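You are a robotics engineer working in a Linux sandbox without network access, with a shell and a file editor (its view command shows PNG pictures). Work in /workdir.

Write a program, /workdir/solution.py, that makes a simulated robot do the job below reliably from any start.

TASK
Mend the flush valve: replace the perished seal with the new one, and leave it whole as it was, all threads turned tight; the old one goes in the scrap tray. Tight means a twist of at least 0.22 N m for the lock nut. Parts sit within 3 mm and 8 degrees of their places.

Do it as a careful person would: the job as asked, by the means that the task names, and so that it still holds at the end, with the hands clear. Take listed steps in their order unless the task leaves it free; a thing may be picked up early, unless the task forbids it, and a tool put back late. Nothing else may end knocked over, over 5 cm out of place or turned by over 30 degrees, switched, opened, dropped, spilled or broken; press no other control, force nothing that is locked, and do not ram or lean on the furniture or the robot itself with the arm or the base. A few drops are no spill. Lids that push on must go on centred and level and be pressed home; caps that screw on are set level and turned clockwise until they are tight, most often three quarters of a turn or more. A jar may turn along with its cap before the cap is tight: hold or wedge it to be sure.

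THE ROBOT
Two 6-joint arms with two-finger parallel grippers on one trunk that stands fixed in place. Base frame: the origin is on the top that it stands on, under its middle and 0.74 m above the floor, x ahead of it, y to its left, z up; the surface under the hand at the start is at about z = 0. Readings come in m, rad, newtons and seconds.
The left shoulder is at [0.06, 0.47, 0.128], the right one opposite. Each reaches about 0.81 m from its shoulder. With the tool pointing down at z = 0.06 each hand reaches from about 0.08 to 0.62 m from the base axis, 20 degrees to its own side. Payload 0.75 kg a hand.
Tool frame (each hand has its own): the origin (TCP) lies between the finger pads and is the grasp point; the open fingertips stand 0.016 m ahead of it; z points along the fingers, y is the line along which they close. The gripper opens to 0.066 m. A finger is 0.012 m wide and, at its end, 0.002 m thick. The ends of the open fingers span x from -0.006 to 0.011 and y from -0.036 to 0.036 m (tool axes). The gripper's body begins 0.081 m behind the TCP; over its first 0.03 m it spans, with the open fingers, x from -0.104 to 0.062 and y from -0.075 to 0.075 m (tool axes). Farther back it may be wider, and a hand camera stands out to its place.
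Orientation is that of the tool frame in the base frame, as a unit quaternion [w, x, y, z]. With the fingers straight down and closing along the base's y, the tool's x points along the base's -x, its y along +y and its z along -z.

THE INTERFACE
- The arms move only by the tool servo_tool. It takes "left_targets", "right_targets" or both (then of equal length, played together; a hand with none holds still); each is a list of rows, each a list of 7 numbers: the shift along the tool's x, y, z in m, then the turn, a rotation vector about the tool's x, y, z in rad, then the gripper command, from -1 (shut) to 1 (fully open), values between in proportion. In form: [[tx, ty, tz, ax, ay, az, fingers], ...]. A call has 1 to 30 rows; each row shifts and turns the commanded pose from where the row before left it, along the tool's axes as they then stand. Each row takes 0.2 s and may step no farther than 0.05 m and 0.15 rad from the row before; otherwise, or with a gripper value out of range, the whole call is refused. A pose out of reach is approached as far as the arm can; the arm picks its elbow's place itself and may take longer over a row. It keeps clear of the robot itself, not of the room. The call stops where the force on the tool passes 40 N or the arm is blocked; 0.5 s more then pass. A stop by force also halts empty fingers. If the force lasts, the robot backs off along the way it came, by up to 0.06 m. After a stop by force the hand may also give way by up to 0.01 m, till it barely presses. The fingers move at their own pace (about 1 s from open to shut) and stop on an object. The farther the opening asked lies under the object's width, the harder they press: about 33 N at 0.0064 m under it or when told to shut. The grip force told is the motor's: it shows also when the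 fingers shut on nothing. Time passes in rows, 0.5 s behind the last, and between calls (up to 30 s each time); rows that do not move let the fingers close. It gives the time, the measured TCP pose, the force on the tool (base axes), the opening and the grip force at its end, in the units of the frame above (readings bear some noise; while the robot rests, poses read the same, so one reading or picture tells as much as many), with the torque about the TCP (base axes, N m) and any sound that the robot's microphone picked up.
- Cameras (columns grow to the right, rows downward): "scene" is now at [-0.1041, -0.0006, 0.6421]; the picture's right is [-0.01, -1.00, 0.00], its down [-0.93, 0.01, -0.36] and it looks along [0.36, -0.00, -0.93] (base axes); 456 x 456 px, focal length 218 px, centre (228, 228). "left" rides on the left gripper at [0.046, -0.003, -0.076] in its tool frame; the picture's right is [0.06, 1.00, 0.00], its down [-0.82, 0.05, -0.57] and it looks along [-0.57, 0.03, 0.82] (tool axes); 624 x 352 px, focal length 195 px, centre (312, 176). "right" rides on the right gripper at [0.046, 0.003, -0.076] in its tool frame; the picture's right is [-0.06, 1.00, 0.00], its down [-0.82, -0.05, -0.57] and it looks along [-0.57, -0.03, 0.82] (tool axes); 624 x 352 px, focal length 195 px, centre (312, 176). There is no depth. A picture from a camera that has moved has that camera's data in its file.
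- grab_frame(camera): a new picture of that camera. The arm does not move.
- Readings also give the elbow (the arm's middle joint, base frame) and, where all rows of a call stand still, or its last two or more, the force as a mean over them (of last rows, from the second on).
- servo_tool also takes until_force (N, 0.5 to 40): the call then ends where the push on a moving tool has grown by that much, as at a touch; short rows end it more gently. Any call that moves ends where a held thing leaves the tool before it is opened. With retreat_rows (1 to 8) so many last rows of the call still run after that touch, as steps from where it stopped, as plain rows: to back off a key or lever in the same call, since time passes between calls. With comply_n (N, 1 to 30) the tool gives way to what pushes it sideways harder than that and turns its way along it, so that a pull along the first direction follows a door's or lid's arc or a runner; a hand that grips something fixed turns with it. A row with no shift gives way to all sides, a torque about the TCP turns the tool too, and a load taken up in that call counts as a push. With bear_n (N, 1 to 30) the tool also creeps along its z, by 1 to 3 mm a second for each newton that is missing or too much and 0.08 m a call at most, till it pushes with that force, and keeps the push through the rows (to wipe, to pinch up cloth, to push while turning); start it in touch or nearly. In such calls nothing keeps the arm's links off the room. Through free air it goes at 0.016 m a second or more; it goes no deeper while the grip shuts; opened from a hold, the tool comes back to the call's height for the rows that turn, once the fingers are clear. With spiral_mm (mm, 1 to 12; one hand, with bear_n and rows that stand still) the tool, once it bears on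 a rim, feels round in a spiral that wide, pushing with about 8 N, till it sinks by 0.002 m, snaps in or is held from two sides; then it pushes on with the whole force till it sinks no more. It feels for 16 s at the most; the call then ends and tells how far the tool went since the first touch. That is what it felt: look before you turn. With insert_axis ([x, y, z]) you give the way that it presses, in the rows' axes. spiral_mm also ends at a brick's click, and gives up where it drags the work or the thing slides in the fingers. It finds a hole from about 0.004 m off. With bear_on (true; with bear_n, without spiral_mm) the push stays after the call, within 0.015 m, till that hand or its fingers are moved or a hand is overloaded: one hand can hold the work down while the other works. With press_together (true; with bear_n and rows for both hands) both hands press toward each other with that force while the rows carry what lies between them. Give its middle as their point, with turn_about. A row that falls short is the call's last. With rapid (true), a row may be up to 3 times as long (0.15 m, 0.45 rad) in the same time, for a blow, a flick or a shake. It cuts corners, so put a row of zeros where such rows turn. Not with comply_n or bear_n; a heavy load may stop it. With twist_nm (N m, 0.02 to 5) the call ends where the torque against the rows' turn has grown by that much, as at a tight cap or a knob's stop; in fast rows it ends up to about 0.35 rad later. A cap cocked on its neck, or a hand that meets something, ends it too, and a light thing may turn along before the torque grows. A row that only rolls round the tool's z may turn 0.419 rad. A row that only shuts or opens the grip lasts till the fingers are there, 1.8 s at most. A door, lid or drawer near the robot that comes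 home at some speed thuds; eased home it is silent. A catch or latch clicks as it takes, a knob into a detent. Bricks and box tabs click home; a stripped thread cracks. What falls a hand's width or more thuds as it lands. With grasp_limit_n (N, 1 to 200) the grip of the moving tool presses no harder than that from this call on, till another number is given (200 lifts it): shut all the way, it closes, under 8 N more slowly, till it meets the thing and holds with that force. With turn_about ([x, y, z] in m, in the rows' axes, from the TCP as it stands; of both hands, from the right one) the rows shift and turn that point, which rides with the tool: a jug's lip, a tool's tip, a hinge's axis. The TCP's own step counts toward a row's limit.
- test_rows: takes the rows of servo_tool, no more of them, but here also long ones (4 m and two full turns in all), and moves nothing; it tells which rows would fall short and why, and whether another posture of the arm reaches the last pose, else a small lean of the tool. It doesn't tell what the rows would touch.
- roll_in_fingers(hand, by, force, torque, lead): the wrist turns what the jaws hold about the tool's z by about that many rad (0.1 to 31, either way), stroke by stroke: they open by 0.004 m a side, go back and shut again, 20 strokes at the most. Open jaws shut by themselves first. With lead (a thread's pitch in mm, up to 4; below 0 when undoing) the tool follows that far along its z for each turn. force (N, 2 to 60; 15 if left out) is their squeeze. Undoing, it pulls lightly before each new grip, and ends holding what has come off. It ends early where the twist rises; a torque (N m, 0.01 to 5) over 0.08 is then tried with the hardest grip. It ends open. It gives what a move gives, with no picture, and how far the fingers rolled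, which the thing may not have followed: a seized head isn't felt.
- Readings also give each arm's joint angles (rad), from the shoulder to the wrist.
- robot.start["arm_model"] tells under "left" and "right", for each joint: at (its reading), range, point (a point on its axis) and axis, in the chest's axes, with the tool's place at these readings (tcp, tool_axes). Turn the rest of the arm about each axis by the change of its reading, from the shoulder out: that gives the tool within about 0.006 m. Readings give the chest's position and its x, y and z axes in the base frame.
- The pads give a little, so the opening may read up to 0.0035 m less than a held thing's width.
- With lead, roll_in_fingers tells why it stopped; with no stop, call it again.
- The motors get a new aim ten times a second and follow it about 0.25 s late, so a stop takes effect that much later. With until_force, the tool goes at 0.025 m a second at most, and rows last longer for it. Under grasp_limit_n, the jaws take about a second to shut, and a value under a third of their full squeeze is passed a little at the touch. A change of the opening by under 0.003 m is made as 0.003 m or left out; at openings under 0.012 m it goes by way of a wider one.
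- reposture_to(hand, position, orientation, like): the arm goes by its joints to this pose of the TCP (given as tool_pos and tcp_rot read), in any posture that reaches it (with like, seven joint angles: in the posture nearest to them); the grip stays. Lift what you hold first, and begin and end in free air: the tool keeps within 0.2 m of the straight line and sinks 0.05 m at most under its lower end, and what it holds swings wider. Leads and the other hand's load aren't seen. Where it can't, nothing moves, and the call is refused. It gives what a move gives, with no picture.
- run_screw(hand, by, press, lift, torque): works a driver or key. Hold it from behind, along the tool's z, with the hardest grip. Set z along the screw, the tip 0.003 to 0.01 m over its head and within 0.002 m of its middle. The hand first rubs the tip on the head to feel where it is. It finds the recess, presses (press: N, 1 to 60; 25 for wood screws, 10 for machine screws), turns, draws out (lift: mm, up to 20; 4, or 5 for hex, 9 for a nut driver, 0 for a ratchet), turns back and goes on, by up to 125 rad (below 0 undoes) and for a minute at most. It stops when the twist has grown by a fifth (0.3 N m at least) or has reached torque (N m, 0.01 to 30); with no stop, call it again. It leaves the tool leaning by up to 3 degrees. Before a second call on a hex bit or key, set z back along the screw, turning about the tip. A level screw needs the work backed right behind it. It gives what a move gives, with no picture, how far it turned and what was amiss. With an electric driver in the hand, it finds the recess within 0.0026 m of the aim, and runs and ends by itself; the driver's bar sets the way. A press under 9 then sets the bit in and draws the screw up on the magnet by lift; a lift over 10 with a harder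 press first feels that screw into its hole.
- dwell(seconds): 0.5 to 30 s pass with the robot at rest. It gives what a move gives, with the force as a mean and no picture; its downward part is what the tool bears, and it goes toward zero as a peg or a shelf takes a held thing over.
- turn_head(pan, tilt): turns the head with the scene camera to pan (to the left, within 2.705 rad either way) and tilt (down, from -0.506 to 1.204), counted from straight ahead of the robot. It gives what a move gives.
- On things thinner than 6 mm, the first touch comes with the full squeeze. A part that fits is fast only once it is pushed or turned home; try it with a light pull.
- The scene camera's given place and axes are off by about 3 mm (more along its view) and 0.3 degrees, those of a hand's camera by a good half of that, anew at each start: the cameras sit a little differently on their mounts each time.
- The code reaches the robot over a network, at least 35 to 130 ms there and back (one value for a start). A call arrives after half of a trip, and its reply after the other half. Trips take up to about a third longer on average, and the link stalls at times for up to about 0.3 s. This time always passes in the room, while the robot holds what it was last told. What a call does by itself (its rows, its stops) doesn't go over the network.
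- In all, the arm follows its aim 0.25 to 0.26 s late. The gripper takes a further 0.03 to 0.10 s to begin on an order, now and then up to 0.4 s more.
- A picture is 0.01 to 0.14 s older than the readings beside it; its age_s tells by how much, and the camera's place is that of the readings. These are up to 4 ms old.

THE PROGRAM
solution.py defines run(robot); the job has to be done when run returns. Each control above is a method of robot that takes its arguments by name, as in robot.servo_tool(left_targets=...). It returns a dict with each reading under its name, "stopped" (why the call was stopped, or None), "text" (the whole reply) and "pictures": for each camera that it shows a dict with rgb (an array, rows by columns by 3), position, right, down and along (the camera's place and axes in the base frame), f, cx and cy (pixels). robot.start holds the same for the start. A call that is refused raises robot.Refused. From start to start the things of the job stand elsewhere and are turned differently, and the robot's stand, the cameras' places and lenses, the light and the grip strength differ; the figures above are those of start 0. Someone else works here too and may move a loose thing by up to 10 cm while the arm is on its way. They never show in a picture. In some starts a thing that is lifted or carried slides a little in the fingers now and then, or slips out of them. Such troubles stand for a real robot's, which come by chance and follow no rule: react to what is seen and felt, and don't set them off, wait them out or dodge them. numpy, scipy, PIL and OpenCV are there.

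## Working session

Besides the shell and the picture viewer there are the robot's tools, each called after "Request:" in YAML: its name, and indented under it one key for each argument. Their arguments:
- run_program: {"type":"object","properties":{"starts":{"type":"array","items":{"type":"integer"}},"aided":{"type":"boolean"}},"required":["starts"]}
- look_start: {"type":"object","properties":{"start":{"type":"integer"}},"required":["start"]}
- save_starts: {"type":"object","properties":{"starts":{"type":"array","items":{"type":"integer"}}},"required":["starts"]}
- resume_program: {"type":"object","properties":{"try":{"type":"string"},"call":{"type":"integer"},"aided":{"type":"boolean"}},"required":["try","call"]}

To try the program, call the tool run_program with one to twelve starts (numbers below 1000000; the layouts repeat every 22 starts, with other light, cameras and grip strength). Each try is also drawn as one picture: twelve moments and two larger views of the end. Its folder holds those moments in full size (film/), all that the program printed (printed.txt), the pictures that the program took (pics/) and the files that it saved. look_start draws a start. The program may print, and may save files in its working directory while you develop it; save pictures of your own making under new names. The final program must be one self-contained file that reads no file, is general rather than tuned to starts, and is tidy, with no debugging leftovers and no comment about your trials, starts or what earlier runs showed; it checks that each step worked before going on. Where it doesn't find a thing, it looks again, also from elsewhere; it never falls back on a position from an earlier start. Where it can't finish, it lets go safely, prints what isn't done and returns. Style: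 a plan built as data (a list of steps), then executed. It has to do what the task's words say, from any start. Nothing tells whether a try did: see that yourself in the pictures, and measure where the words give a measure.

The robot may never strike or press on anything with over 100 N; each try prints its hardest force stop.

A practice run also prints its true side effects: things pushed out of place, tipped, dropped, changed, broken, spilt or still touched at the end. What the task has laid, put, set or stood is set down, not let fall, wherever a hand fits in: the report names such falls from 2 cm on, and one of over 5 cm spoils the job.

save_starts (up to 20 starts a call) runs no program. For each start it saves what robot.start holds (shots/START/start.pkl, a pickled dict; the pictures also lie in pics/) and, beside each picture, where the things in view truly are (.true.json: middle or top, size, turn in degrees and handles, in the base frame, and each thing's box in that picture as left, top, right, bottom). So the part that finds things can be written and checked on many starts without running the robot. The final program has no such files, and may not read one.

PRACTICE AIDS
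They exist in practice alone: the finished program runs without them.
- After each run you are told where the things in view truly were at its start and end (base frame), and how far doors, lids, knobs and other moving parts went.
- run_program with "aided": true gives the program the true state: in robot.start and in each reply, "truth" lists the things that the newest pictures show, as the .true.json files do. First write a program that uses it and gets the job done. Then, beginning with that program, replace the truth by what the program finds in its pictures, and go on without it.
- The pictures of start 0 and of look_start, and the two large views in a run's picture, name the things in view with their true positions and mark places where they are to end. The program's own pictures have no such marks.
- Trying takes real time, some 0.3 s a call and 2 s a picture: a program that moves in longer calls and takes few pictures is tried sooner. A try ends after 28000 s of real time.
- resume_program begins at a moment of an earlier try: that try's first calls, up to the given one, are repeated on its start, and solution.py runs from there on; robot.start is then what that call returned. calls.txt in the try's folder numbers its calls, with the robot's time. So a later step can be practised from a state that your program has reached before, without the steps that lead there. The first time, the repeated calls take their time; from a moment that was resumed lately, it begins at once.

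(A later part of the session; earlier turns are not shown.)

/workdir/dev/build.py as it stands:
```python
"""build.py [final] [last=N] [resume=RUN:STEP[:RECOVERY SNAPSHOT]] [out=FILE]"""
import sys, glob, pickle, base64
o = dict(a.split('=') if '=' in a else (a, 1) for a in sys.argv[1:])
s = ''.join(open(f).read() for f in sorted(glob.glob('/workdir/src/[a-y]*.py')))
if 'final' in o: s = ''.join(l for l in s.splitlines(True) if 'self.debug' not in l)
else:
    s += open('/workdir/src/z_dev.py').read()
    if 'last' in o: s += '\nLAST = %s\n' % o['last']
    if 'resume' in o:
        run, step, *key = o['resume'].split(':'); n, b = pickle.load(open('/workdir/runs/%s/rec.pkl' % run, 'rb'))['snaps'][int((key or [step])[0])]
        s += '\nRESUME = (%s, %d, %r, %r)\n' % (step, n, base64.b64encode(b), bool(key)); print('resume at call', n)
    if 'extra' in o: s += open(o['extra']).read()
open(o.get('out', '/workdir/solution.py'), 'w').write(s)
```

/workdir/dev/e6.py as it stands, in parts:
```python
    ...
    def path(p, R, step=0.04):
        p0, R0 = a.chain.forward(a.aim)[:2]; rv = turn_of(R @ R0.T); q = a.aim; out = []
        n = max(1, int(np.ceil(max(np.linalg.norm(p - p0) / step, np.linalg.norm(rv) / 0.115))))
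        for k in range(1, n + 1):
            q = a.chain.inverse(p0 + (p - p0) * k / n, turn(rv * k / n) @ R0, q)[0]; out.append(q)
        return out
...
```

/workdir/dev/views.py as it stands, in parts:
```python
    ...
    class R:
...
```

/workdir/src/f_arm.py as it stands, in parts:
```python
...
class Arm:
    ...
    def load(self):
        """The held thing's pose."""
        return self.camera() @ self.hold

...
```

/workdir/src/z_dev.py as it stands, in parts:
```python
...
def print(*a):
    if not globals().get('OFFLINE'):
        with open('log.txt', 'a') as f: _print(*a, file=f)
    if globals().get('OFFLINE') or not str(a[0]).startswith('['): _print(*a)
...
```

```bash
cd /workdir && export OMP_NUM_THREADS=1 OPENBLAS_NUM_THREADS=1; python3 dev/build.py; (python3 dev/mock.py 12 > /tmp/m12.txt 2>&1; tail -12 /tmp/m12.txt | cut -c1-220) ; cat dev/mock.py | head -60 | cut -c1-200
```

```text
[442 533s]   take nut tilt 0 w 0.03 gf 33 F [ 0.  0. -3.] T [0. 0. 0.]
[443 534s]   move* [135.9 -97.5 190.1] miss [0.1 0.4 1.7] F [0.  0.  7.2] foot 172.9
[444 535s]   roll 0.020 {} got 0.000 F [0.  0.  5.1] T [ 0.  0. 29.] w 0.03
[445 536s]   roll 0.020 {} got -0.001 F [0.  0.  6.6] T [ 0.   0.  69.5] w 0.03
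[446 537s]   roll 0.020 {} got 0.000 F [0.  0.  5.8] T [  0.    0.  108.4] w 0.03
[449 540s]   move [134.4 -99.8 233.2] miss [ 0.2 -0.   0.9] F [ 0.  0. -3.] 
[450 540s]   sight stand True ov0.97 sh0.89 su0 n539 moved [-0.  -0.2 -0. ] [ 134.4 -100.1    0.2] y0 t0.0 T(135 -100 0 y0 t0)
[450 540s]   gauge nut True ov0.89 sh0.70 su0 n87 z 173.0 -> 173.0 T(135 -100 173 y79 t0)
[451 545s]   move [ 300.1 -423.1  320. ] miss [0.8 0.7 0.2] F [ 0.  0. -3.] 
The valve has its new seal and its nut is tight; the old seal is in the scrap tray.
[451 545s] END real 30
RESULT 12 hard 16 t 545 mast 35@14 table 22@8 things 11@6 cage yaw -121 old seal [-0.4 -1.3  3. ]
"""A rough stand-in for the robot, for shaking out the program's logic."""
import sys, pickle, json, glob, subprocess, os
opts = dict(a.split('=') for a in sys.argv[2:])
out = '/tmp/mock_sol_%d.py' % os.getpid()
subprocess.run(["python3", "/workdir/dev/build.py", "out=" + out] + ["%s=%s" % (k, opts[k]) for k in ("extra", "last") if k in opts]); OFFLINE = True; JOINTLOG = 'joints' in opts
exec(compile(open(out).read(), out, 'exec'))
RGB = {'nut': (60, 58, 55), 'head': (72, 150, 80), 'float': (86, 138, 190), 'cage': (250, 249, 240), 'tube': (226, 217, 195), 'old seal': (86, 77, 63), 'new seal': (235, 105, 85), 'stand': (140, 142, 
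class Mock:
    class Refused(Exception): pass
    def __init__(s, n, slips=(), moves=()):
        s.rng = np.random.default_rng(n); st = pickle.load(open('/workdir/shots/%d/start.pkl' % n, 'rb')); s.st = st; s.t = 0
        T = {}
        for f in glob.glob('/workdir/shots/%d/pics/*.true.json' % n):
            for t in json.load(open(f))['things']: T[t['name']] = t
        c = lambda k: flat(T[k].get('centre', T[k].get('top')))
        s.V = c('lock nut'); s.P = {k: upright(s.V + PARTS[k].seat * UP) for k in PARTS}; s.P['stand'] = upright(s.V)
        s.P['new seal'] = upright(c('new seal') + PEG_SHOULDER * UP); s.peg = c('new seal'); s.P['tray'] = upright(c('scrap tray'), T['scrap tray']['yaw'] * DEG)
        s.thread = 0.0; s.A = {}; s.slips, s.moves, s.carries = dict(slips), dict(moves), 0; s.hard = 0; s.near = {}
        for h in ('left', 'right'):
            ch = Chain(st, h); q = np.array(st[h + '_joint angles'])[JOINTS]; tool = ch.forward(q)[0]
            rd = Pose(st[h + '_tool_pos'], Rotation.from_quat(np.roll(st[h + '_tcp_rot'], -1)).as_matrix())
            s.A[h] = dict(ch=ch, q=q, aim=q.copy(), cmd=tool.nudged(np.r_[0, 0, .002, 0, .012, 0]), w=.066, held=None, off=s.rng.normal(0, [.008, .005, .005, .03, .012, .04]), mount=rd.inverse() @ cam
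        s.start = dict(st, pictures={c: s.picture(c) for c in ('left', 'right', 'scene')})
    def tool(s, h, q=None): a = s.A[h]; return a['ch'].forward((a['q'] if q is None else q) + a['off'])[0]
    def support(s, k, p):
        """height at which part k with foot p comes to rest"""
        d = norm(flat(p - s.P['stand'].p)); gate = PARTS[k].gates[0]
        if d < 0.02 and p[2] > PARTS[k].seat - .01:
            if p[2] > gate - 0.0015 and d > {'nut': .0013, 'cage': .0008, 'float': .0008}.get(k, .0025): return gate
            return PARTS[k].seat + (s.thread if k == 'nut' else 0)
        if norm(flat(p - s.peg)) < .01: return PEG_SHOULDER
        return TRAY_FLOOR if norm(flat(p - s.P['tray'].p)) < .04 else 0.0
    def drop(s, h, far=0):
        a = s.A[h]; k = a['held']; a['held'] = None; p = s.P[k].p
        if norm(flat(p - s.P['stand'].p)) < .004 and p[2] < ROD_TOP: p = flat(s.P['stand'].p) + p[2] * UP
        elif far: p = p + far * toward(s.rng.uniform(-1.5, 1.5))
        z = s.support(k, p)
        if p[2] - z > .012: print('MOCK: %s fell %.0f mm' % (k, (p[2] - z) * 1e3))
        s.P[k] = upright(flat(p) + z * UP, s.P[k].yaw())
    def step(s, h, row, twist):
        a = s.A[h]; ch = a['ch']; a['cmd'] = a['cmd'] @ Pose(row[:3], turn(row[3:6])); s.t += .2
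        aim = ch.inverse(a['cmd'], a['aim']); a['aim'] = aim
        if (aim < ch.range[:, 0]).any() or (aim > ch.range[:, 1]).any(): raise RuntimeError('joint limit %s' % aim)
        aim = aim + s.rng.normal(0, .0013, 6); q = np.clip(a['q'], aim - DEAD_BAND, aim + DEAD_BAND); a['F'] = np.array([0, 0, -3.]); a['T'] = np.zeros(3); why = None
        k = a['held']
        if k:
            new = s.tool(h, q) @ a['grip']; old = s.P[k]; lo = s.support(k, flat(new.p) + old.p[2] * UP); hi = 9
            if k == 'nut' and norm(flat(old.p - s.P['stand'].p)) < .005 and old.p[2] < PARTS[k].seat + .0088:
                s.thread -= (q[5] - a['q'][5]) / 2 / np.pi * PITCH
                if s.thread < 0:
                    back = -s.thread / PITCH * 2 * np.pi; s.thread = 0; q[5] -= back; a['T'][2] = 20 * back
                    if twist and a['T'][2] > twist: why = 'twist'
                s.thread = min(s.thread, .008); lo = PARTS[k].seat + s.thread
                if s.thread < .0078: hi = lo + .0003
                new = s.tool(h, q) @ a['grip']
            dz = np.clip(new.p[2], lo, hi) - new.p[2]
            if dz: q = ch.inverse(ch.forward(q)[0] + dz * UP, q); a['F'] = np.array([0, 0, dz * 2000 + 4 * np.sign(dz)]); s.hard = max(s.hard, abs(dz * 2000))
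            s.P[k] = s.tool(h, q) @ a['grip']; a['path'] += norm(s.P[k].p - old.p)
        s.watch(h, q); a['q'] = q; ask = a['ask'] = .033 * (row[6] + 1); tool = s.tool(h)
        if k and ask > PARTS[k].width: s.drop(h)
```

```bash
cd /workdir && ls runs | tail -32 | tr '\n' ' '; echo; ls runs/014_start103; python3 - <<'EOF'
import pickle,glob,os
for d in sorted(glob.glob('/workdir/runs/01[34]_*')):
    try: R=pickle.load(open(d+'/rec.pkl','rb'))
    except Exception as e: print(d,e); continue
    tr=[r['truth'] for n,k,r in R['log'] if n=='grab_frame' and r.get('truth')]
    first={};last={}
    for t in tr:
        for x in t:
            if 'yaw' in x: first.setdefault(x['name'],x['yaw']); last[x['name']]=x['yaw']
    print(os.path.basename(d), ' '.join('%s %d>%d'%(k.split()[-1],first[k],last[k]) for k in ('valve cage','lift tube','half-flush float','valve head','flush valve stand') if k in first))
EOF
```

```text
012_start3 012_start7 013_start11 013_start13 013_start14 013_start15 013_start16 013_start2 013_start20 013_start4 013_start5 013_start6 013_start8 013_start9 014_start103 014_start105 014_start106 014_start107 014_start108 014_start109 014_start110 014_start111 014_start113 014_start117 014_start120 014_start99 015_start0 015_start12 015_start16 015_start3 015_start5 015_start8 
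calls.txt
film
film.png
log.txt
pics
printed.txt
rec.pkl
solution.py
013_start11 cage 90>88 tube 90>90 float 90>90 head 90>90 stand 90>90
013_start13 cage 90>86 tube 90>88 float 90>88 head 90>87 stand 90>90
013_start14 cage 90>88 tube 90>91 float 90>89 head 90>122 stand 90>90
013_start15 cage 90>96 tube 90>96 float 90>90 head 90>179 stand 90>90
013_start16 cage 90>88 tube 90>91 float 90>87 head 90>-171 stand 90>90
013_start2 cage 90>90 tube 90>90 float 90>90 head 90>89 stand 90>90
013_start20 cage 90>49 tube 90>45 float 90>59 head 90>59 stand 90>90
013_start4 cage 90>91 tube 90>90 float 90>87 head 90>-166 stand 90>90
013_start5 cage 90>90 tube 90>93 float 90>92 head 90>56 stand 90>90
013_start6 cage 90>90 tube 90>91 float 90>89 head 90>2 stand 90>90
013_start8 cage 90>92 tube 90>82 float 90>27 head 90>75 stand 90>90
013_start9 cage 90>94 tube 90>95 float 90>89 head 90>89 stand 90>90
014_start103 cage 90>90 tube 90>91 float 90>90 head 90>83 stand 90>89
014_start105 cage 90>88 tube 90>28 float 90>87 head 90>89 stand 90>90
014_start106 cage 90>91 tube 91>90 float 90>91 head 90>91 stand 90>91
014_start107 cage 90>38 tube 90>36 float 90>94 head 90>51 stand 90>90
014_start108 cage 90>-31 tube 90>-30 float 90>88 head 90>87 stand 90>90
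014_start109 cage 90>89 tube 90>89 float 90>89 head 90>90 stand 90>90
014_start110 cage 90>93 tube 90>92 float 90>91 head 90>94 stand 90>90
014_start111 cage 90>93 tube 91>95 float 90>93 head 90>94 stand 90>92
014_start113 cage 90>88 tube 90>89 float 90>90 head 90>91 stand 90>90
014_start117 cage 90>90 tube 90>90 float 90>112 head 90>111 stand 90>90
014_start120 cage 90>91 tube 90>91 float 90>91 head 90>91 stand 90>90
014_start99 cage 90>90 tube 90>95 float 90>89 head 90>89 stand 90>90
```

```bash
cd /workdir && python3 dev/build.py last=9 extra=/tmp/drop1.py && cp -r src /tmp/src_016
```

```text
(no output)
```

Request:
run_program:
  starts: [0,3,5,8,12,16]
  aided: true

```text
start 0: the program ran to its end; ended at 518 s after 370 calls; force stops 5, the hardest at 64 N; side effects: none; picture: runs/016_start0/film.png
truly, at the start (base frame, m): new seal middle [0.182, -0.066, 0.026], turned 61.0 degrees; valve cage middle [0.035, -0.15, 0.074], turned 90.0 degrees; half-flush float middle [0.035, -0.15, 0.126], turned 90.0 degrees; valve head middle [0.035, -0.15, 0.163], turned 90.0 degrees; lock nut middle [0.035, -0.15, 0.18], turned 90.0 degrees; scrap tray top [0.173, 0.067, 0.003], turned 74.0 degrees; seal peg middle [0.182, -0.066, 0.018], turned 61.0 degrees; flush valve stand middle [0.035, -0.15, 0.094], turned 90.0 degrees; filter mat middle [0.23, -0.57, 0.008], turned 93.0 degrees
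truly, at the end (base frame, m): new seal middle [0.182, -0.066, 0.026], turned 61.0 degrees; lift tube middle [0.146, -0.386, 0.02], turned -121.0 degrees; valve cage middle [0.254, -0.373, 0.04], turned -113.0 degrees; half-flush float middle [0.284, -0.279, 0.012], turned 16.0 degrees; valve head middle [0.119, 0.347, 0.023], turned -47.0 degrees; lock nut middle [0.197, -0.273, 0.007], turned 90.0 degrees; perished seal middle [0.172, 0.063, 0.005], turned -30.0 degrees; scrap tray top [0.171, 0.062, 0.003], turned 74.0 degrees; filter mat middle [0.23, -0.57, 0.008], turned 93.0 degrees
While trying to unscrew the nut and take it off: the nut was dropped for practice.
While trying to unscrew the nut and take it off: the fingers missed the nut.
While trying to take off the head: the head was dropped for practice.
While trying to take off the head: the right hand cannot get at the head.
While trying to take off the head: the right hand cannot get at the head.
While trying to take off the head: the right hand cannot get at the head.
FAILED take off the head
While trying to take off the float: the float was dropped for practice.
While trying to take off the cage: the cage was dropped for practice.
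While trying to take off the cage: the right hand cannot get at the cage.
While trying to take off the cage: the right hand cannot get at the cage.
While trying to take off the cage: the right hand cannot get at the cage.
FAILED take off the cage
While trying to take off the tube: the tube was dropped for practice.
While trying to take off the tube: the tube could not be made out.
While trying to take off the tube: the tube could not be made out.
While trying to take off the tube: the tube could not be made out.
FAILED take off the tube
While trying to put the old seal in the scrap tray: the old seal was dropped for practice.
The valve has its new seal and its nut is tight; the old seal is in the scrap tray.

start 3: the program ran to its end; ended at 572 s after 397 calls; force stops 0; side effects: none; picture: runs/016_start3/film.png
truly, at the start (base frame, m): new seal middle [0.179, 0.066, 0.026], turned 53.0 degrees; valve cage middle [0.085, -0.15, 0.074], turned 90.0 degrees; half-flush float middle [0.085, -0.15, 0.126], turned 90.0 degrees; valve head middle [0.085, -0.15, 0.163], turned 90.0 degrees; lock nut middle [0.085, -0.15, 0.18], turned 90.0 degrees; scrap tray top [0.103, 0.221, 0.003], turned 81.0 degrees; filter mat middle [0.28, -0.57, 0.008], turned 93.0 degrees
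truly, at the end (base frame, m): new seal middle [0.179, 0.066, 0.026], turned 53.0 degrees; lift tube middle [0.332, -0.432, 0.05], turned -105.0 degrees; valve cage middle [0.374, -0.343, 0.04], turned 34.0 degrees; half-flush float middle [0.275, -0.359, 0.012], turned -94.0 degrees; valve head middle [0.311, -0.278, 0.01], turned 125.0 degrees; lock nut middle [0.222, -0.312, 0.007], turned 165.0 degrees; perished seal middle [0.103, 0.224, 0.005], turned 73.0 degrees; scrap tray top [0.103, 0.225, 0.003], turned 81.0 degrees; filter mat middle [0.28, -0.57, 0.008], turned 93.0 degrees; scrap tray middle [0.103, 0.225, 0.014], turned 81.0 degrees; flush valve stand middle [0.085, -0.15, 0.094], turned 90.0 degrees
While trying to unscrew the nut and take it off: the nut was dropped for practice.
While trying to take off the head: the head was dropped for practice.
While trying to take off the float: the float was dropped for practice.
While trying to take off the cage: the cage was dropped for practice.
While trying to take off the tube: the tube was dropped for practice.
While trying to put the old seal in the scrap tray: the old seal was dropped for practice.
The valve has its new seal and its nut is tight; the old seal is in the scrap tray.

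start 5: the program ran to its end; ended at 532 s after 360 calls; force stops 0; side effects: none; picture: runs/016_start5/film.png
truly, at the start (base frame, m): new seal middle [0.119, 0.038, 0.026], turned 121.0 degrees; valve cage middle [0.035, -0.15, 0.074], turned 90.0 degrees; half-flush float middle [0.035, -0.15, 0.126], turned 90.0 degrees; valve head middle [0.035, -0.15, 0.163], turned 90.0 degrees; lock nut middle [0.035, -0.15, 0.18], turned 90.0 degrees; scrap tray top [0.096, 0.227, 0.003], turned 81.0 degrees; filter mat middle [0.23, -0.57, 0.008], turned 93.0 degrees; scrap tray middle [0.096, 0.227, 0.014], turned 81.0 degrees
truly, at the end (base frame, m): new seal middle [0.119, 0.038, 0.026], turned 121.0 degrees; lift tube middle [0.058, -0.215, 0.028], turned 83.0 degrees; valve cage middle [0.107, -0.333, 0.035], turned -121.0 degrees; half-flush float middle [0.298, -0.274, 0.012], turned 71.0 degrees; valve head middle [0.232, -0.263, 0.01], turned 78.0 degrees; lock nut middle [0.082, -0.184, 0.022], turned -106.0 degrees; perished seal middle [0.096, 0.231, 0.005], turned 38.0 degrees; scrap tray top [0.097, 0.231, 0.003], turned 82.0 degrees; filter mat middle [0.23, -0.57, 0.008], turned 93.0 degrees; scrap tray middle [0.097, 0.231, 0.014], turned 82.0 degrees
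While trying to unscrew the nut and take it off: the nut was dropped for practice.
While trying to unscrew the nut and take it off: the right hand cannot get at the nut.
While trying to unscrew the nut and take it off: the right hand cannot get at the nut.
While trying to unscrew the nut and take it off: the right hand cannot get at the nut.
FAILED unscrew the nut and take it off
While trying to take off the head: the head was dropped for practice.
While trying to take off the head: the fingers do not get round the head.
While trying to take off the float: the float was dropped for practice.
While trying to take off the cage: the cage was dropped for practice.
While trying to take off the cage: the fingers do not get round the cage.
While trying to take off the cage: the fingers do not get round the cage.
While trying to take off the cage: the cage is not where it was.
FAILED take off the cage
While trying to take off the tube: the tube was dropped for practice.
While trying to take off the tube: the right hand cannot get at the tube.
While trying to take off the tube: the right hand cannot get at the tube.
While trying to take off the tube: the right hand cannot get at the tube.
FAILED take off the tube
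While trying to put the old seal in the scrap tray: the old seal was dropped for practice.
The valve has its new seal and its nut is tight; the old seal is in the scrap tray.

start 8: the program ran to its end; ended at 522 s after 400 calls; force stops 0; side effects: wr cage is still touched; picture: runs/016_start8/film.png
truly, at the start (base frame, m): new seal middle [0.165, -0.026, 0.026], turned 111.0 degrees; valve cage middle [0.035, -0.15, 0.074], turned 90.0 degrees; half-flush float middle [0.035, -0.15, 0.126], turned 90.0 degrees; valve head middle [0.035, -0.15, 0.163], turned 90.0 degrees; lock nut middle [0.035, -0.15, 0.18], turned 90.0 degrees; scrap tray top [0.074, 0.212, 0.003], turned 82.0 degrees; filter mat middle [0.23, -0.57, 0.008], turned 93.0 degrees; flush valve stand middle [0.035, -0.15, 0.094], turned 90.0 degrees
truly, at the end (base frame, m): new seal middle [0.165, -0.026, 0.026], turned 111.0 degrees; lift tube middle [0.362, -0.394, 0.05], turned -169.0 degrees; valve cage middle [0.066, -0.33, 0.036], turned -146.0 degrees; half-flush float middle [0.29, -0.283, 0.012], turned 95.0 degrees; valve head middle [0.23, -0.288, 0.01], turned 175.0 degrees; lock nut middle [0.332, -0.097, 0.007], turned 120.0 degrees; perished seal middle [0.076, 0.213, 0.005], turned 159.0 degrees; scrap tray top [0.074, 0.212, 0.003], turned 82.0 degrees; filter mat middle [0.23, -0.57, 0.008], turned 93.0 degrees; scrap tray middle [0.074, 0.212, 0.014], turned 82.0 degrees
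While trying to unscrew the nut and take it off: the nut was dropped for practice.
While trying to unscrew the nut and take it off: the nut could not be made out.
While trying to unscrew the nut and take it off: the nut could not be made out.
While trying to unscrew the nut and take it off: the nut could not be made out.
FAILED unscrew the nut and take it off
While trying to take off the head: the head was dropped for practice.
While trying to take off the float: the float was dropped for practice.
While trying to take off the cage: the cage was dropped for practice.
While trying to take off the cage: the cage could not be made out.
While trying to take off the cage: the cage could not be made out.
While trying to take off the cage: the cage could not be made out.
FAILED take off the cage
While trying to take off the tube: the tube was dropped for practice.
While trying to put the old seal in the scrap tray: the old seal was dropped for practice.
The valve has its new seal and its nut is tight; the old seal is in the scrap tray.

start 12: the program ran to its end; ended at 404 s after 289 calls; force stops 0; side effects: none; picture: runs/016_start12/film.png
truly, at the start (base frame, m): new seal middle [0.205, 0.111, 0.026], turned 126.0 degrees; valve cage middle [0.135, -0.1, 0.074], turned 90.0 degrees; half-flush float middle [0.135, -0.1, 0.126], turned 90.0 degrees; valve head middle [0.135, -0.1, 0.163], turned 90.0 degrees; lock nut middle [0.135, -0.1, 0.18], turned 90.0 degrees; scrap tray top [0.188, 0.266, 0.003], turned 100.0 degrees; seal peg middle [0.205, 0.111, 0.018], turned 126.0 degrees; flush valve stand middle [0.135, -0.1, 0.094], turned 90.0 degrees; scrap tray middle [0.188, 0.266, 0.014], turned 100.0 degrees; spare peg middle [0.02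, 0.32, 0.018], turned 90.0 degrees
truly, at the end (base frame, m): new seal middle [0.205, 0.111, 0.026], turned 126.0 degrees; lift tube middle [0.23, -0.254, 0.02], turned -118.0 degrees; valve cage middle [0.377, -0.239, 0.035], turned 161.0 degrees; half-flush float middle [0.438, -0.231, 0.012], turned 77.0 degrees; valve head middle [0.373, -0.342, 0.01], turned -6.0 degrees; lock nut middle [0.221, -0.283, 0.007], turned 90.0 degrees; perished seal middle [0.135, -0.1, 0.058], turned 90.0 degrees; scrap tray top [0.188, 0.266, 0.003], turned 100.0 degrees; filter mat middle [0.33, -0.52, 0.008], turned 93.0 degrees; scrap tray middle [0.188, 0.266, 0.014], turned 100.0 degrees; spare peg middle [0.02, 0.32, 0.018], turned 90.0 degrees
While trying to unscrew the nut and take it off: the nut was dropped for practice.
While trying to unscrew the nut and take it off: the fingers do not get round the nut.
While trying to take off the head: the head was dropped for practice.
While trying to take off the float: the float was dropped for practice.
While trying to take off the cage: the cage was dropped for practice.
While trying to take off the cage: the right hand cannot get at the cage.
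While trying to take off the cage: the right hand cannot get at the cage.
While trying to take off the cage: the right hand cannot get at the cage.
FAILED take off the cage
While trying to take off the tube: the tube was dropped for practice.
While trying to take off the tube: the right hand cannot get at the tube.
While trying to take off the tube: the right hand cannot get at the tube.
While trying to take off the tube: the right hand cannot get at the tube.
FAILED take off the tube
While trying to put the old seal in the scrap tray: the right hand cannot get at the old seal.
While trying to put the old seal in the scrap tray: the right hand cannot get at the old seal.
While trying to put the old seal in the scrap tray: the right hand cannot get at the old seal.
While trying to put the old seal in the scrap tray: the right hand cannot get at the old seal.
FAILED put the old seal in the scrap tray
The valve has its new seal and its nut is tight; the old seal is in the scrap tray.

start 16: the program ran to its end; ended at 664 s after 439 calls; force stops 0; side effects: wr seal old was dropped, not set down; picture: runs/016_start16/film.png
truly, at the start (base frame, m): new seal middle [0.171, -0.062, 0.026], turned 89.0 degrees; valve cage middle [0.035, -0.15, 0.074], turned 90.0 degrees; half-flush float middle [0.035, -0.15, 0.126], turned 90.0 degrees; valve head middle [0.035, -0.15, 0.163], turned 90.0 degrees; lock nut middle [0.035, -0.15, 0.18], turned 90.0 degrees; scrap tray top [0.095, 0.199, 0.003], turned 94.0 degrees; filter mat middle [0.23, -0.57, 0.008], turned 93.0 degrees
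truly, at the end (base frame, m): 
While trying to unscrew the nut and take it off: the nut was dropped for practice.
While trying to take off the head: the head was dropped for practice.
While trying to take off the float: the float was dropped for practice.
While trying to take off the cage: the cage was dropped for practice.
While trying to take off the tube: the tube was dropped for practice.
While trying to take off the tube: the tube could not be made out.
While trying to take off the tube: the tube could not be made out.
While trying to put the old seal in the scrap tray: the old seal was dropped for practice.
While trying to put the old seal in the scrap tray: the old seal was not found.
While trying to put the old seal in the scrap tray: the old seal was not found.
While trying to put the old seal in the scrap tray: the old seal was not found.
FAILED put the old seal in the scrap tray
The valve has its new seal and its nut is tight; the old seal is in the scrap tray.
```

```bash
cd /workdir && for s in 0 5 8 12; do echo "== $s"; grep -E "DROPPED|While|FAILED|STOPPED|search |RECOVER|take " runs/016_start$s/log.txt | cut -c1-150 | awk '!/new seal|stand True|tray True/' | head -60; done | head -170
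```

```text
== 0
[7 -1s] STEP 3 unscrew the nut and take it off real 50 offsets [ 0.  0. 10.  0.  0.  0.]
[19 29s]   take nut tilt 0 w 0.0303 gf 32.7 F [-1.1  2.3  0.4] T [-25.  16.  -4.]
[31 38s]   take nut tilt 0 w 0.03 gf 32.7 F [-0.8 -2.5 -0.6] T [12. 18.  2.]
[39 50s]   take nut tilt 0 w 0.03 gf 32.3 F [-0.3 -2.1  0.1] T [  0. -14.  -1.]
[45 60s]   take nut tilt 0 w 0.03 gf 32.8 F [ 0.8  1.8 -0.2] T [-9.  6. 13.]
[51 70s]   take nut tilt 0 w 0.03 gf 32.8 F [-0.2 -0.3  1.2] T [11.  5.  2.]
[57 80s]   take nut tilt 0 w 0.03 gf 32.8 F [-0.2  2.4  0.8] T [-12.   3.   5.]
[65 92s]   take nut tilt 0 w 0.03 gf 33.2 F [-0.2  1.1  2. ] T [-19.   6.   4.]
[74 105s]   take nut tilt 0 w 0.03 gf 32.5 F [ 0.1 -3.2  0.5] T [10.  3.  3.]
[80 116s] DROPPED nut from [ 100.6 -198.   176.7]
While trying to unscrew the nut and take it off: the nut was dropped for practice.
[80 116s] RECOVER nut snapshot 100
[87 -1s]   search nut True [193.2 564.3  16.4] y47 t87.8 T(85 -177 15 y-154 t0)
[89 -1s]   search nut False  T(85 -177 15 y-154 t0)
[91 -1s]   search nut False  T(85 -177 15 y-154 t0)
[94 -1s]   search nut True [ 116.3 -617.1   11.6] y1 t49.6 T(85 -177 15 y-154 t0)
[96 -1s]   search nut False  
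[98 -1s]   search nut False  
[101 -1s]   search nut True [184.1 564.4  16.4] y42 t87.1 
[103 -1s]   search nut False  
[105 -1s]   search nut False  
[107 -1s]   search nut False  
[109 -1s]   search nut True [  84.3 -168.8    3.6] y1 t17.9 T(85 -177 15 y-154 t0)
[111 181s] STOPPED stopped in row 24 (right hand): the force on the tool passed its limit at 49 N (the readings are from after the stop); the commande
[113 -1s]   search nut True [  87.3 -174.3   -0.9] y1 t0.0 T(85 -176 15 y-154 t0)
[121 197s] STOPPED stopped in row 1 (right hand): the force on the tool passed its limit at 55 N (the readings are from after the stop); the commanded
[123 198s] STOPPED stopped in row 1 (right hand): the force on the tool passed its limit at 64 N (the readings are from after the stop); the commanded
[125 200s] STOPPED stopped in row 1 (right hand): the force on the tool passed its limit at 49 N (the readings are from after the stop); the commanded
[127 202s] STOPPED stopped in row 1 (right hand): the force on the tool passed its limit at 48 N (the readings are from after the stop); the commanded
While trying to unscrew the nut and take it off: the fingers missed the nut.
[128 203s] RECOVER nut snapshot 101
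[134 -1s]   search nut True [  84.1 -178.    14.1] y2 t0.0 T(85 -176 15 y-154 t0)
[147 228s]   take nut tilt -50 w 0.03 gf 27.4 F [-0.7 -3.4 10.6] T [ -9.  27. -11.]
[157 -1s] STEP 4 take off the head real 950 offsets [ -1.3   1.5  11.7   2.2 -12.5  -5.1]
[164 254s]   take head tilt 0 w 0.042 gf 33.0 F [ 1.8 -0.5  4.4] T [0. 1. 3.]
[169 259s] DROPPED head from [ 122.3 -193.8  156.7]
While trying to take off the head: the head was dropped for practice.
[169 259s] RECOVER head snapshot 102
[176 -1s]   search head True [123.7 355.    0. ] y-0 t0.0 T(119 347 -7 y-47 t90)
[178 -1s]   search head True [ 98.8 339.6  26. ] y-55 t93.7 T(119 347 -7 y-47 t90)
While trying to take off the head: the right hand cannot get at the head.
[179 278s] RECOVER head snapshot 103
While trying to take off the head: the right hand cannot get at the head.
[181 280s] RECOVER head snapshot 104
While trying to take off the head: the right hand cannot get at the head.
FAILED take off the head
[183 282s] STEP 5 take off the float real 1064 offsets [ -1.6   2.1  11.6   2.6 -12.8  -5.1]
[191 292s]   take float tilt 0 w 0.0531 gf 32.7 F [-0.2  2.8 -0.2] T [-10.   9.  -7.]
[196 298s] DROPPED float from [ 191.  -227.9   74. ]
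While trying to take off the float: the float was dropped for practice.
[196 298s] RECOVER float snapshot 105
[204 -1s]   search float True [ 162.6 -218.2   -1.9] y-0 t0.0 T(163 -218 0 y103 t0)
[206 -1s]   search float True [ 165.  -217.7   -1.9] y-0 t0.0 T(163 -218 0 y103 t0)
[213 322s]   take float tilt 0 w 0.0546 gf 28.9 F [0.6 1.6 5.3] T [-22.   5.  -5.]
[222 -1s] STEP 6 take off the cage real 1187 offsets [ -2.3   3.2  10.3   4.7 -13.   -5.4]
[229 340s]   take cage tilt 0 w 0.0459 gf 27.5 F [-0.6  1.8  4.3] T [-17.  -1.  -5.]
[234 348s] DROPPED cage from [ 102.6 -211.5  252.7]
While trying to take off the cage: the cage was dropped for practice.
[234 348s] RECOVER cage snapshot 106
[241 -1s]   search cage True [ 253.6 -372.7   79.6] y0 t179.3 T(254 -373 0 y-113 t180)
== 5
[6 -1s] STEP 3 unscrew the nut and take it off real 47 offsets [ 0.  0. 10.  0.  0.  0.]
[21 29s]   take nut tilt 0 w 0.0302 gf 32.9 F [ 1.6 -4.5 -0.6] T [-3. 29.  8.]
[31 36s]   take nut tilt 0 w 0.0302 gf 32.7 F [-1.6 -4.4  0.3] T [ 17. -10. -11.]
[42 44s]   take nut tilt 0 w 0.0307 gf 32.7 F [-0.1  2.2  0.7] T [-12.  -2.   3.]
[49 55s]   take nut tilt 0 w 0.0307 gf 33.0 F [ 1.5 -4.2  1.2] T [16.  8. -7.]
[55 65s]   take nut tilt 0 w 0.0304 gf 33.0 F [ 0.3  1.5 -0.2] T [-19.  27.   9.]
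[62 76s]   take nut tilt 0 w 0.0302 gf 33.2 F [0.7 1.7 2. ] T [-15.   9.   0.]
[68 87s]   take nut tilt 0 w 0.0302 gf 32.9 F [ 0.3  1.6 -0.2] T [-1.  6. -1.]
[76 99s]   take nut tilt 0 w 0.0299 gf 33.2 F [0.  0.8 0.1] T [-12.   6.  15.]
[84 110s]   take nut tilt 0 w 0.0299 gf 32.7 F [-0.6  2.1  0.7] T [ -4. -22.  -7.]
[90 121s] DROPPED nut from [  91.8 -192.5  198.6]
While trying to unscrew the nut and take it off: the nut was dropped for practice.
[90 121s] RECOVER nut snapshot 100
[98 -1s]   search nut True [ 31.1 -26.3  15.1] y12 t86.7 T(82 -184 15 y-106 t0)
[100 -1s]   search nut True [ 32.6 -46.   15.6] y29 t89.0 
While trying to unscrew the nut and take it off: the right hand cannot get at the nut.
[100 -1s] RECOVER nut snapshot 101
While trying to unscrew the nut and take it off: the right hand cannot get at the nut.
[103 149s] RECOVER nut snapshot 102
While trying to unscrew the nut and take it off: the right hand cannot get at the nut.
FAILED unscrew the nut and take it off
[107 158s] STEP 4 take off the head real 666 offsets [-19.8  -7.   10.2 -21.   19.6  -3.3]
[115 167s]   take head tilt 0 w 0.0441 gf 26.7 F [ 0.8  5.1 -0.5] T [-14.   1.   6.]
[120 172s] DROPPED head from [  94.7 -194.4  198.9]
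While trying to take off the head: the head was dropped for practice.
[120 172s] RECOVER head snapshot 103
[127 -1s]   search head True [ 156.6 -273.7   17.2] y-0 t179.7 T(151 -269 0 y-24 t180)
[129 -1s]   search head True [ 152.2 -273.8   19.1] y0 t179.5 T(151 -269 0 y-24 t180)
While trying to take off the head: the fingers do not get round the head.
[138 203s] RECOVER head snapshot 104
[156 227s]   take head tilt -130 w 0.0435 gf 32.4 F [13.4 -0.4 19. ] T [ 259.  -81. -155.]
[175 255s]   take head tilt 25 w 0.0447 gf 29.2 F [ 3.1  2.6 -0.8] T [  1. -13.  -6.]
[185 -1s] STEP 5 take off the float real 978 offsets [-16.5  -9.9   2.8 -24.2  23.   10.3]
[192 283s]   take float tilt 0 w 0.0534 gf 32.4 F [1.6 0.5 6. ] T [-20.   1.  -6.]
[197 291s] DROPPED float from [ 258.6 -261.3   72.2]
While trying to take off the float: the float was dropped for practice.
[197 291s] RECOVER float snapshot 105
[205 -1s]   search float True [ 227.6 -237.3   -1.9] y1 t0.0 T(218 -231 -4 y107 t24)
[207 -1s]   search float True [ 217.6 -241.    12.1] y-6 t22.9 T(218 -231 -4 y107 t24)
[216 314s]   take float tilt 0 w 0.0548 gf 30.8 F [-1.4 -3.1  0.4] T [ 6. -8. -5.]
[225 -1s] STEP 6 take off the cage real 1123 offsets [-16.2  -8.2   0.6 -24.5  24.    8.7]
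[232 332s]   take cage tilt 0 w 0.0458 gf 26.3 F [-0.1  0.8  4.8] T [-25.  -5.   8.]
[237 340s] DROPPED cage from [ 131.9 -240.7  176.6]
While trying to take off the cage: the cage was dropped for practice.
[237 340s] RECOVER cage snapshot 106
[244 -1s]   search cage True [ 156.3 -282.9   42.8] y17 t103.2 T(162 -317 -22 y-125 t110)
[246 -1s]   search cage True [ 149.6 -285.9   54. ] y30 t111.8 T(162 -317 -22 y-125 t110)
While trying to take off the cage: the fingers do not get round the cage.
[254 373s] RECOVER cage snapshot 107
While trying to take off the cage: the fingers do not get round the cage.
[263 388s] RECOVER cage snapshot 108
While trying to take off the cage: the cage is not where it was.
FAILED take off the cage
[271 400s] STEP 7 take off the tube real 1295 offsets [-15.8  -7.2  -0.7 -25.3  24.8   9.4]
[280 410s]   take tube tilt 0 w 0.0255 gf 28.9 F [-0.1  0.2  5.2] T [-13.  -1.  14.]
[285 418s] DROPPED tube from [ 163.8 -262.3  193. ]
While trying to take off the tube: the tube was dropped for practice.
[285 418s] RECOVER tube snapshot 109
[292 -1s]   search tube True [ 117.4 -227.4   26.4] y174 t97.6 T(58 -215 -5 y83 t90)
[294 -1s]   search tube True [ 112.  -227.8   42.6] y164 t103.2 T(58 -215 -5 y83 t90)
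== 8
[6 -1s] STEP 3 unscrew the nut and take it off real 36 offsets [ 0.  0. 10.  0.  0.  0.]
[19 26s]   take nut tilt 0 w 0.0301 gf 33.0 F [-0.1  2.2  0.1] T [ 6. 13. -3.]
[32 36s]   take nut tilt 0 w 0.0301 gf 32.9 F [0.  0.4 0.2] T [ 6. 24.  4.]
[39 47s]   take nut tilt 0 w 0.0301 gf 33.0 F [0.1 1.1 0.8] T [-10.  25. -11.]
[46 58s]   take nut tilt 0 w 0.0302 gf 33.0 F [-0.4  4.3  0.9] T [-3.  2.  2.]
[52 69s]   take nut tilt 0 w 0.0302 gf 33.1 F [-0.1  1.1  0.7] T [-7.  0. -2.]
[61 81s]   take nut tilt 0 w 0.0302 gf 33.2 F [-0.4  0.4  0.5] T [ 1. 19. -7.]
[68 92s]   take nut tilt 0 w 0.0302 gf 32.5 F [-0.1  1.   0.3] T [5. 9. 2.]
[76 104s]   take nut tilt 0 w 0.0302 gf 33.1 F [0.8 3.8 1.5] T [-11.  -6.  11.]
[82 114s] DROPPED nut from [  65.5 -171.   225. ]
While trying to unscrew the nut and take it off: the nut was dropped for practice.
[82 114s] RECOVER nut snapshot 100
[90 -1s]   search nut True [ 231.6 -571.6   -0.9] y0 t0.0 T(88 -198 15 y-90 t0)
[92 -1s]   search nut False  
[94 -1s]   search nut False  
[97 -1s]   search nut True [-41.3  49.8  14.4] y-29 t82.9 
[100 -1s]   search nut True [ 6.3 93.6 16.9] y3 t87.4 
While trying to unscrew the nut and take it off: the nut could not be made out.
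[112 -1s] RECOVER nut snapshot 101
While trying to unscrew the nut and take it off: the nut could not be made out.
[127 -1s] RECOVER nut snapshot 102
While trying to unscrew the nut and take it off: the nut could not be made out.
FAILED unscrew the nut and take it off
[142 189s] STEP 4 take off the head real 718 offsets [  0.6  -1.3   3.4   6.2 -30.3 -17.4]
[149 198s]   take head tilt 0 w 0.0435 gf 32.5 F [-1.1  1.1  4.6] T [-3. -9. -9.]
[154 205s] DROPPED head from [ 161.2 -245.2   70.3]
While trying to take off the head: the head was dropped for practice.
[154 205s] RECOVER head snapshot 103
[162 -1s]   search head True [ 134.9 -231.7   23.1] y-6 t91.8 T(137 -240 -9 y175 t90)
[164 -1s]   search head True [ 142.6 -244.8   23.5] y-1 t90.4 T(137 -240 -9 y175 t90)
[173 238s]   take head tilt 25 w 0.0436 gf 32.8 F [ 0.9  4.8 -0.1] T [-12.  -6.  -5.]
[182 -1s] STEP 5 take off the float real 885 offsets [ 12.2  -1.    2.3   4.  -28.7  55.6]
[191 260s]   take float tilt 0 w 0.0533 gf 32.4 F [-0.4  1.2 -0.4] T [-13.  -2.  -6.]
[196 268s] DROPPED float from [ 153.7 -204.6  113. ]
While trying to take off the float: the float was dropped for practice.
[196 268s] RECOVER float snapshot 104
[204 -1s]   search float True [  98.8 -303.6   -1.9] y-0 t0.0 T(101 -300 0 y132 t180)
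[206 -1s]   search float True [ 105.5 -295.7   -1.9] y-0 t0.0 T(101 -300 0 y132 t180)
[213 289s]   take float tilt 0 w 0.0548 gf 29.5 F [-1.2  0.2  2.5] T [  9. -12.  -9.]
[222 -1s] STEP 6 take off the cage real 1040 offsets [ 11.4  -2.2   9.8   3.3 -30.8  53.6]
[229 307s]   take cage tilt 0 w 0.0457 gf 32.8 F [ 0.1 -2.2  1.6] T [ 14.   5. -11.]
[234 315s] DROPPED cage from [ 132.8 -235.8  190.3]
While trying to take off the cage: the cage was dropped for practice.
[234 315s] RECOVER cage snapshot 105
[241 -1s]   search cage True [  25.4 -318.8   45.9] y93 t104.6 T(66 -330 -23 y-146 t110)
[243 -1s]   search cage True [  35.3 -314.4   52.9] y101 t111.6 T(66 -330 -23 y-146 t110)
While trying to take off the cage: the cage could not be made out.
```

```bash
cd /workdir && for d in runs/0{0,1}*; do if [ -f $d/log.txt ] && grep -q -E "slipped|shifted|EASED" $d/log.txt; then case $d in *015_*|*016_*) continue;; esac; echo "== $d"; grep -E -B2 "slipped|shifted" $d/log.txt | cut -c1-200 | head -8; fi; done
```

```text
== runs/012_start20
[141 190s]   settle 1 calls [-0.9 -1.  -0.7] -> [-0.4 -0.5 -1.1] lean [ 4.9 -7.8  9.7]
[142 191s]   take tube w 0.0253 gf 28.7 F [-0.4  2.4  0.4] T [-11.   5.   2.]
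[143 192s] TROUBLE the tube slipped out of the fingers
Not done: take_off tube - the tube slipped out of the fingers
== runs/012_start3
[15 -1s]   sight stand True ov0.98 sh0.70 su3 n345 moved [-0.8  0.  -0.5] [  88.2 -153.5   -0.2] y-2 t0.0 T(85 -150 0 y90 t0)
[17 18s] STOPPED stopped in row 4 (right hand): the held thing left the tool; the commanded pose is now the measured one
[17 18s] TROUBLE the nut slipped out of the fingers
Not done: unscrew nut - the nut slipped out of the fingers
== runs/013_start13
== runs/013_start8
[123 170s]   take cage w 0.0455 gf 33.0 F [-0.2  1.9  5.6] T [-17.  -8.  -8.]
[124 172s] STOPPED stopped in row 2 (right hand): the held thing left the tool; the commanded pose is now the measured one
While trying to take off the cage: the cage slipped out of the fingers.
== runs/014_start106
[230 -1s]   sight stand True ov0.95 sh0.49 su1 n114 moved [-0.1  0.2  0.4] [  38.8 -149.5   -0.1] y1 t0.2 T(36 -149 0 y91 t0)
[230 -1s] FORCED askew
While trying to put on the new seal: the new seal has shifted in the fingers.
== runs/014_start107
[248 -1s]   sight stand True ov1.00 sh0.74 su1 n108 moved [0.1 0.2 0.3] [ 134.8 -144.2   -0.7] y0 t0.2 T(135 -150 0 y90 t0)
[248 -1s] FORCED askew
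While trying to put on the new seal: the new seal has shifted in the fingers.
--
[297 -1s]   load tube ov0.51 sh0.34 su5 n81 grip [ -0.4  -0.2 101.6] [-0.8  0. ] [ 176.6 -129.   196.8] y-61 t0.8 T(177 -134 198 y35 t1)
[297 -1s]   sight stand True ov0.98 sh0.74 su2 n379 moved [-0.4 -0.8 -0.4] [ 135.2 -144.5   -0.9] y-0 t0.2 T(135 -150 0 y90 t0)
While trying to put on the tube: the tube has shifted in the fingers.
--
== runs/014_start109
[251 -1s]   sight stand True ov0.96 sh0.57 su3 n125 moved [ 0.8  0.2 -0.6] [ 138.9 -153.9    0.4] y-1 t0.2 T(135 -150 0 y90 t0)
[251 -1s] FORCED askew
While trying to put on the new seal: the new seal has shifted in the fingers.
== runs/014_start113
[230 -1s]   sight stand True ov0.97 sh0.71 su0 n87 moved [-0.1  0.1 -0.2] [  85.3 -151.6    0.4] y-0 t0.1 T(85 -150 0 y90 t0)
[230 -1s] FORCED askew
While trying to put on the new seal: the new seal has shifted in the fingers.
== runs/014_start117
[122 -1s]   load float ov0.99 sh0.68 su0 n105 grip [-0.  -0.4 20.7] [0.3 0.2] [  35.9 -149.3  238.9] y0 t0.4 T(35 -148 239 y91 t0)
[123 165s] STOPPED stopped in row 13 (right hand): the held thing left the tool; the commanded pose is now the measured one
While trying to take off the float: the float slipped out of the fingers.
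```

```bash
cd /workdir && for d in runs/01[56]*; do echo "== $d: $(grep -c -E 'slipped|shifted' $d/log.txt) $(grep -E 'slipped|shifted' $d/log.txt | cut -c1-120 | tr '\n' ' ')"; done; for s in 0 5 8 12 16; do echo "== $s"; grep -E "DROPPED|search (cage|tube|old|nut)" runs/016_start$s/log.txt | cut -c1-120 | awk '/DROPPED/{c=0} {if(c++<4) print}' | grep -v -E "head|float" | tail -12; done
```

```text
== runs/015_start0: 0 
== runs/015_start12: 0 
== runs/015_start16: 0 
== runs/015_start3: 0 
== runs/015_start5: 0 
== runs/015_start8: 1 While trying to take off the tube: the tube slipped out of the fingers. 
== runs/016_start0: 0 
== runs/016_start12: 0 
== runs/016_start16: 0 
== runs/016_start3: 0 
== runs/016_start5: 0 
== runs/016_start8: 0 
== 0
[87 -1s]   search nut True [193.2 564.3  16.4] y47 t87.8 T(85 -177 15 y-154 t0)
[89 -1s]   search nut False  T(85 -177 15 y-154 t0)
[91 -1s]   search nut False  T(85 -177 15 y-154 t0)
[234 348s] DROPPED cage from [ 102.6 -211.5  252.7]
[241 -1s]   search cage True [ 253.6 -372.7   79.6] y0 t179.3 T(254 -373 0 y-113 t180)
[243 -1s]   search cage True [ 257.2 -372.    79.2] y-0 t179.9 T(254 -373 0 y-113 t180)
[260 389s] DROPPED tube from [ 315.6 -312.3  171.8]
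[267 -1s]   search tube True [ 186.7 -419.6   20.9] y54 t94.6 T(146 -386 -25 y-121 t98)
[269 -1s]   search tube True [ 186.9 -416.5   23.4] y61 t95.6 T(146 -386 -25 y-121 t98)
[337 464s] DROPPED old seal from [146.7 -94.8 123.3]
[345 -1s]   search old seal True [103.7 -66.7  -0.5] y1 t0.0 T(101 -66 -5 y14 t23)
[347 -1s]   search old seal True [102.8 -66.2   8.6] y4 t21.5 T(101 -66 -5 y14 t23)
== 5
[90 121s] DROPPED nut from [  91.8 -192.5  198.6]
[98 -1s]   search nut True [ 31.1 -26.3  15.1] y12 t86.7 T(82 -184 15 y-106 t0)
[100 -1s]   search nut True [ 32.6 -46.   15.6] y29 t89.0 
[237 340s] DROPPED cage from [ 131.9 -240.7  176.6]
[244 -1s]   search cage True [ 156.3 -282.9   42.8] y17 t103.2 T(162 -317 -22 y-125 t110)
[246 -1s]   search cage True [ 149.6 -285.9   54. ] y30 t111.8 T(162 -317 -22 y-125 t110)
[285 418s] DROPPED tube from [ 163.8 -262.3  193. ]
[292 -1s]   search tube True [ 117.4 -227.4   26.4] y174 t97.6 T(58 -215 -5 y83 t90)
[294 -1s]   search tube True [ 112.  -227.8   42.6] y164 t103.2 T(58 -215 -5 y83 t90)
[326 477s] DROPPED old seal from [154.3 -87.9 111.4]
[334 -1s]   search old seal True [120.1 -41.5  -0.5] y0 t0.0 T(117 -37 0 y-21 t0)
[336 -1s]   search old seal True [124.  -41.3  -0.5] y0 t0.0 T(117 -37 0 y-21 t0)
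== 8
[90 -1s]   search nut True [ 231.6 -571.6   -0.9] y0 t0.0 T(88 -198 15 y-90 t0)
[92 -1s]   search nut False  
[94 -1s]   search nut False  
[234 315s] DROPPED cage from [ 132.8 -235.8  190.3]
[241 -1s]   search cage True [  25.4 -318.8   45.9] y93 t104.6 T(66 -330 -23 y-146 t110)
[243 -1s]   search cage True [  35.3 -314.4   52.9] y101 t111.6 T(66 -330 -23 y-146 t110)
[302 385s] DROPPED tube from [ 105.7 -211.7  245.3]
[309 -1s]   search tube True [ 132.2 -212.5   25.6] y178 t96.3 T(185 -212 -19 y56 t98)
[311 -1s]   search tube True [ 138.  -208.5   30.1] y180 t95.6 T(185 -212 -19 y56 t98)
[352 448s] DROPPED old seal from [161.1 -78.6  97.3]
[360 -1s]   search old seal True [128.7 -94.8  -0.5] y0 t0.0 T(132 -93 0 y78 t0)
[362 -1s]   search old seal True [134.1 -91.2  -0.5] y0 t0.0 T(132 -93 0 y78 t0)
== 12
[92 125s] DROPPED nut from [ 194.1 -172.5  122.1]
[100 -1s]   search nut True [ 186.8 -193.2   15.8] y-0 t87.9 T(189 -192 -6 y180 t90)
[102 -1s]   search nut True [ 187.6 -185.9   14.8] y-0 t87.2 T(189 -192 -6 y180 t90)
[223 291s] DROPPED cage from [ 187.1 -179.8  248.8]
[230 -1s]   search cage True [  9.8 636.4  57.9] y49 t120.9 T(377 -239 -19 y161 t109)
[232 -1s]   search cage False  T(377 -239 -19 y161 t109)
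[234 -1s]   search cage False  T(377 -239 -19 y161 t109)
[262 359s] DROPPED tube from [ 180.8 -170.   257.9]
[269 -1s]   search tube True [170.5 -57.4  45. ] y108 t101.0 T(230 -254 -25 y-118 t98)
[271 -1s]   search tube True [ 175.2 -128.9   26.5] y-3 t96.9 T(230 -254 -25 y-118 t98)
== 16
[93 -1s]   search nut True [ 139.7 -184.    -0.9] y0 t0.0 T(145 -185 0 y-60 t180)
[205 285s] DROPPED cage from [ 126.3 -250.2  175. ]
[212 -1s]   search cage False  T(199 -272 -15 y71 t88)
[214 -1s]   search cage False  T(199 -272 -15 y71 t88)
[216 -1s]   search cage False  T(199 -272 -15 y71 t88)
[251 360s] DROPPED tube from [ 123.8 -261.6  146. ]
[258 -1s]   search tube True [ 131.8 -279.6   28.4] y32 t99.7 T(35 -151 81 y90 t0)
[260 -1s]   search tube True [ 130.5 -277.2   26.5] y29 t94.7 T(35 -151 81 y90 t0)
[352 485s] DROPPED old seal from [ 101.  -113.5  210.6]
[359 -1s]   search old seal False  T(35 -150 56 y90 t0)
[361 -1s]   search old seal True [ 100.1 -663.9    9.4] y6 t23.9 T(35 -150 56 y90 t0)
[363 -1s]   search old seal False  T(35 -150 56 y90 t0)
```

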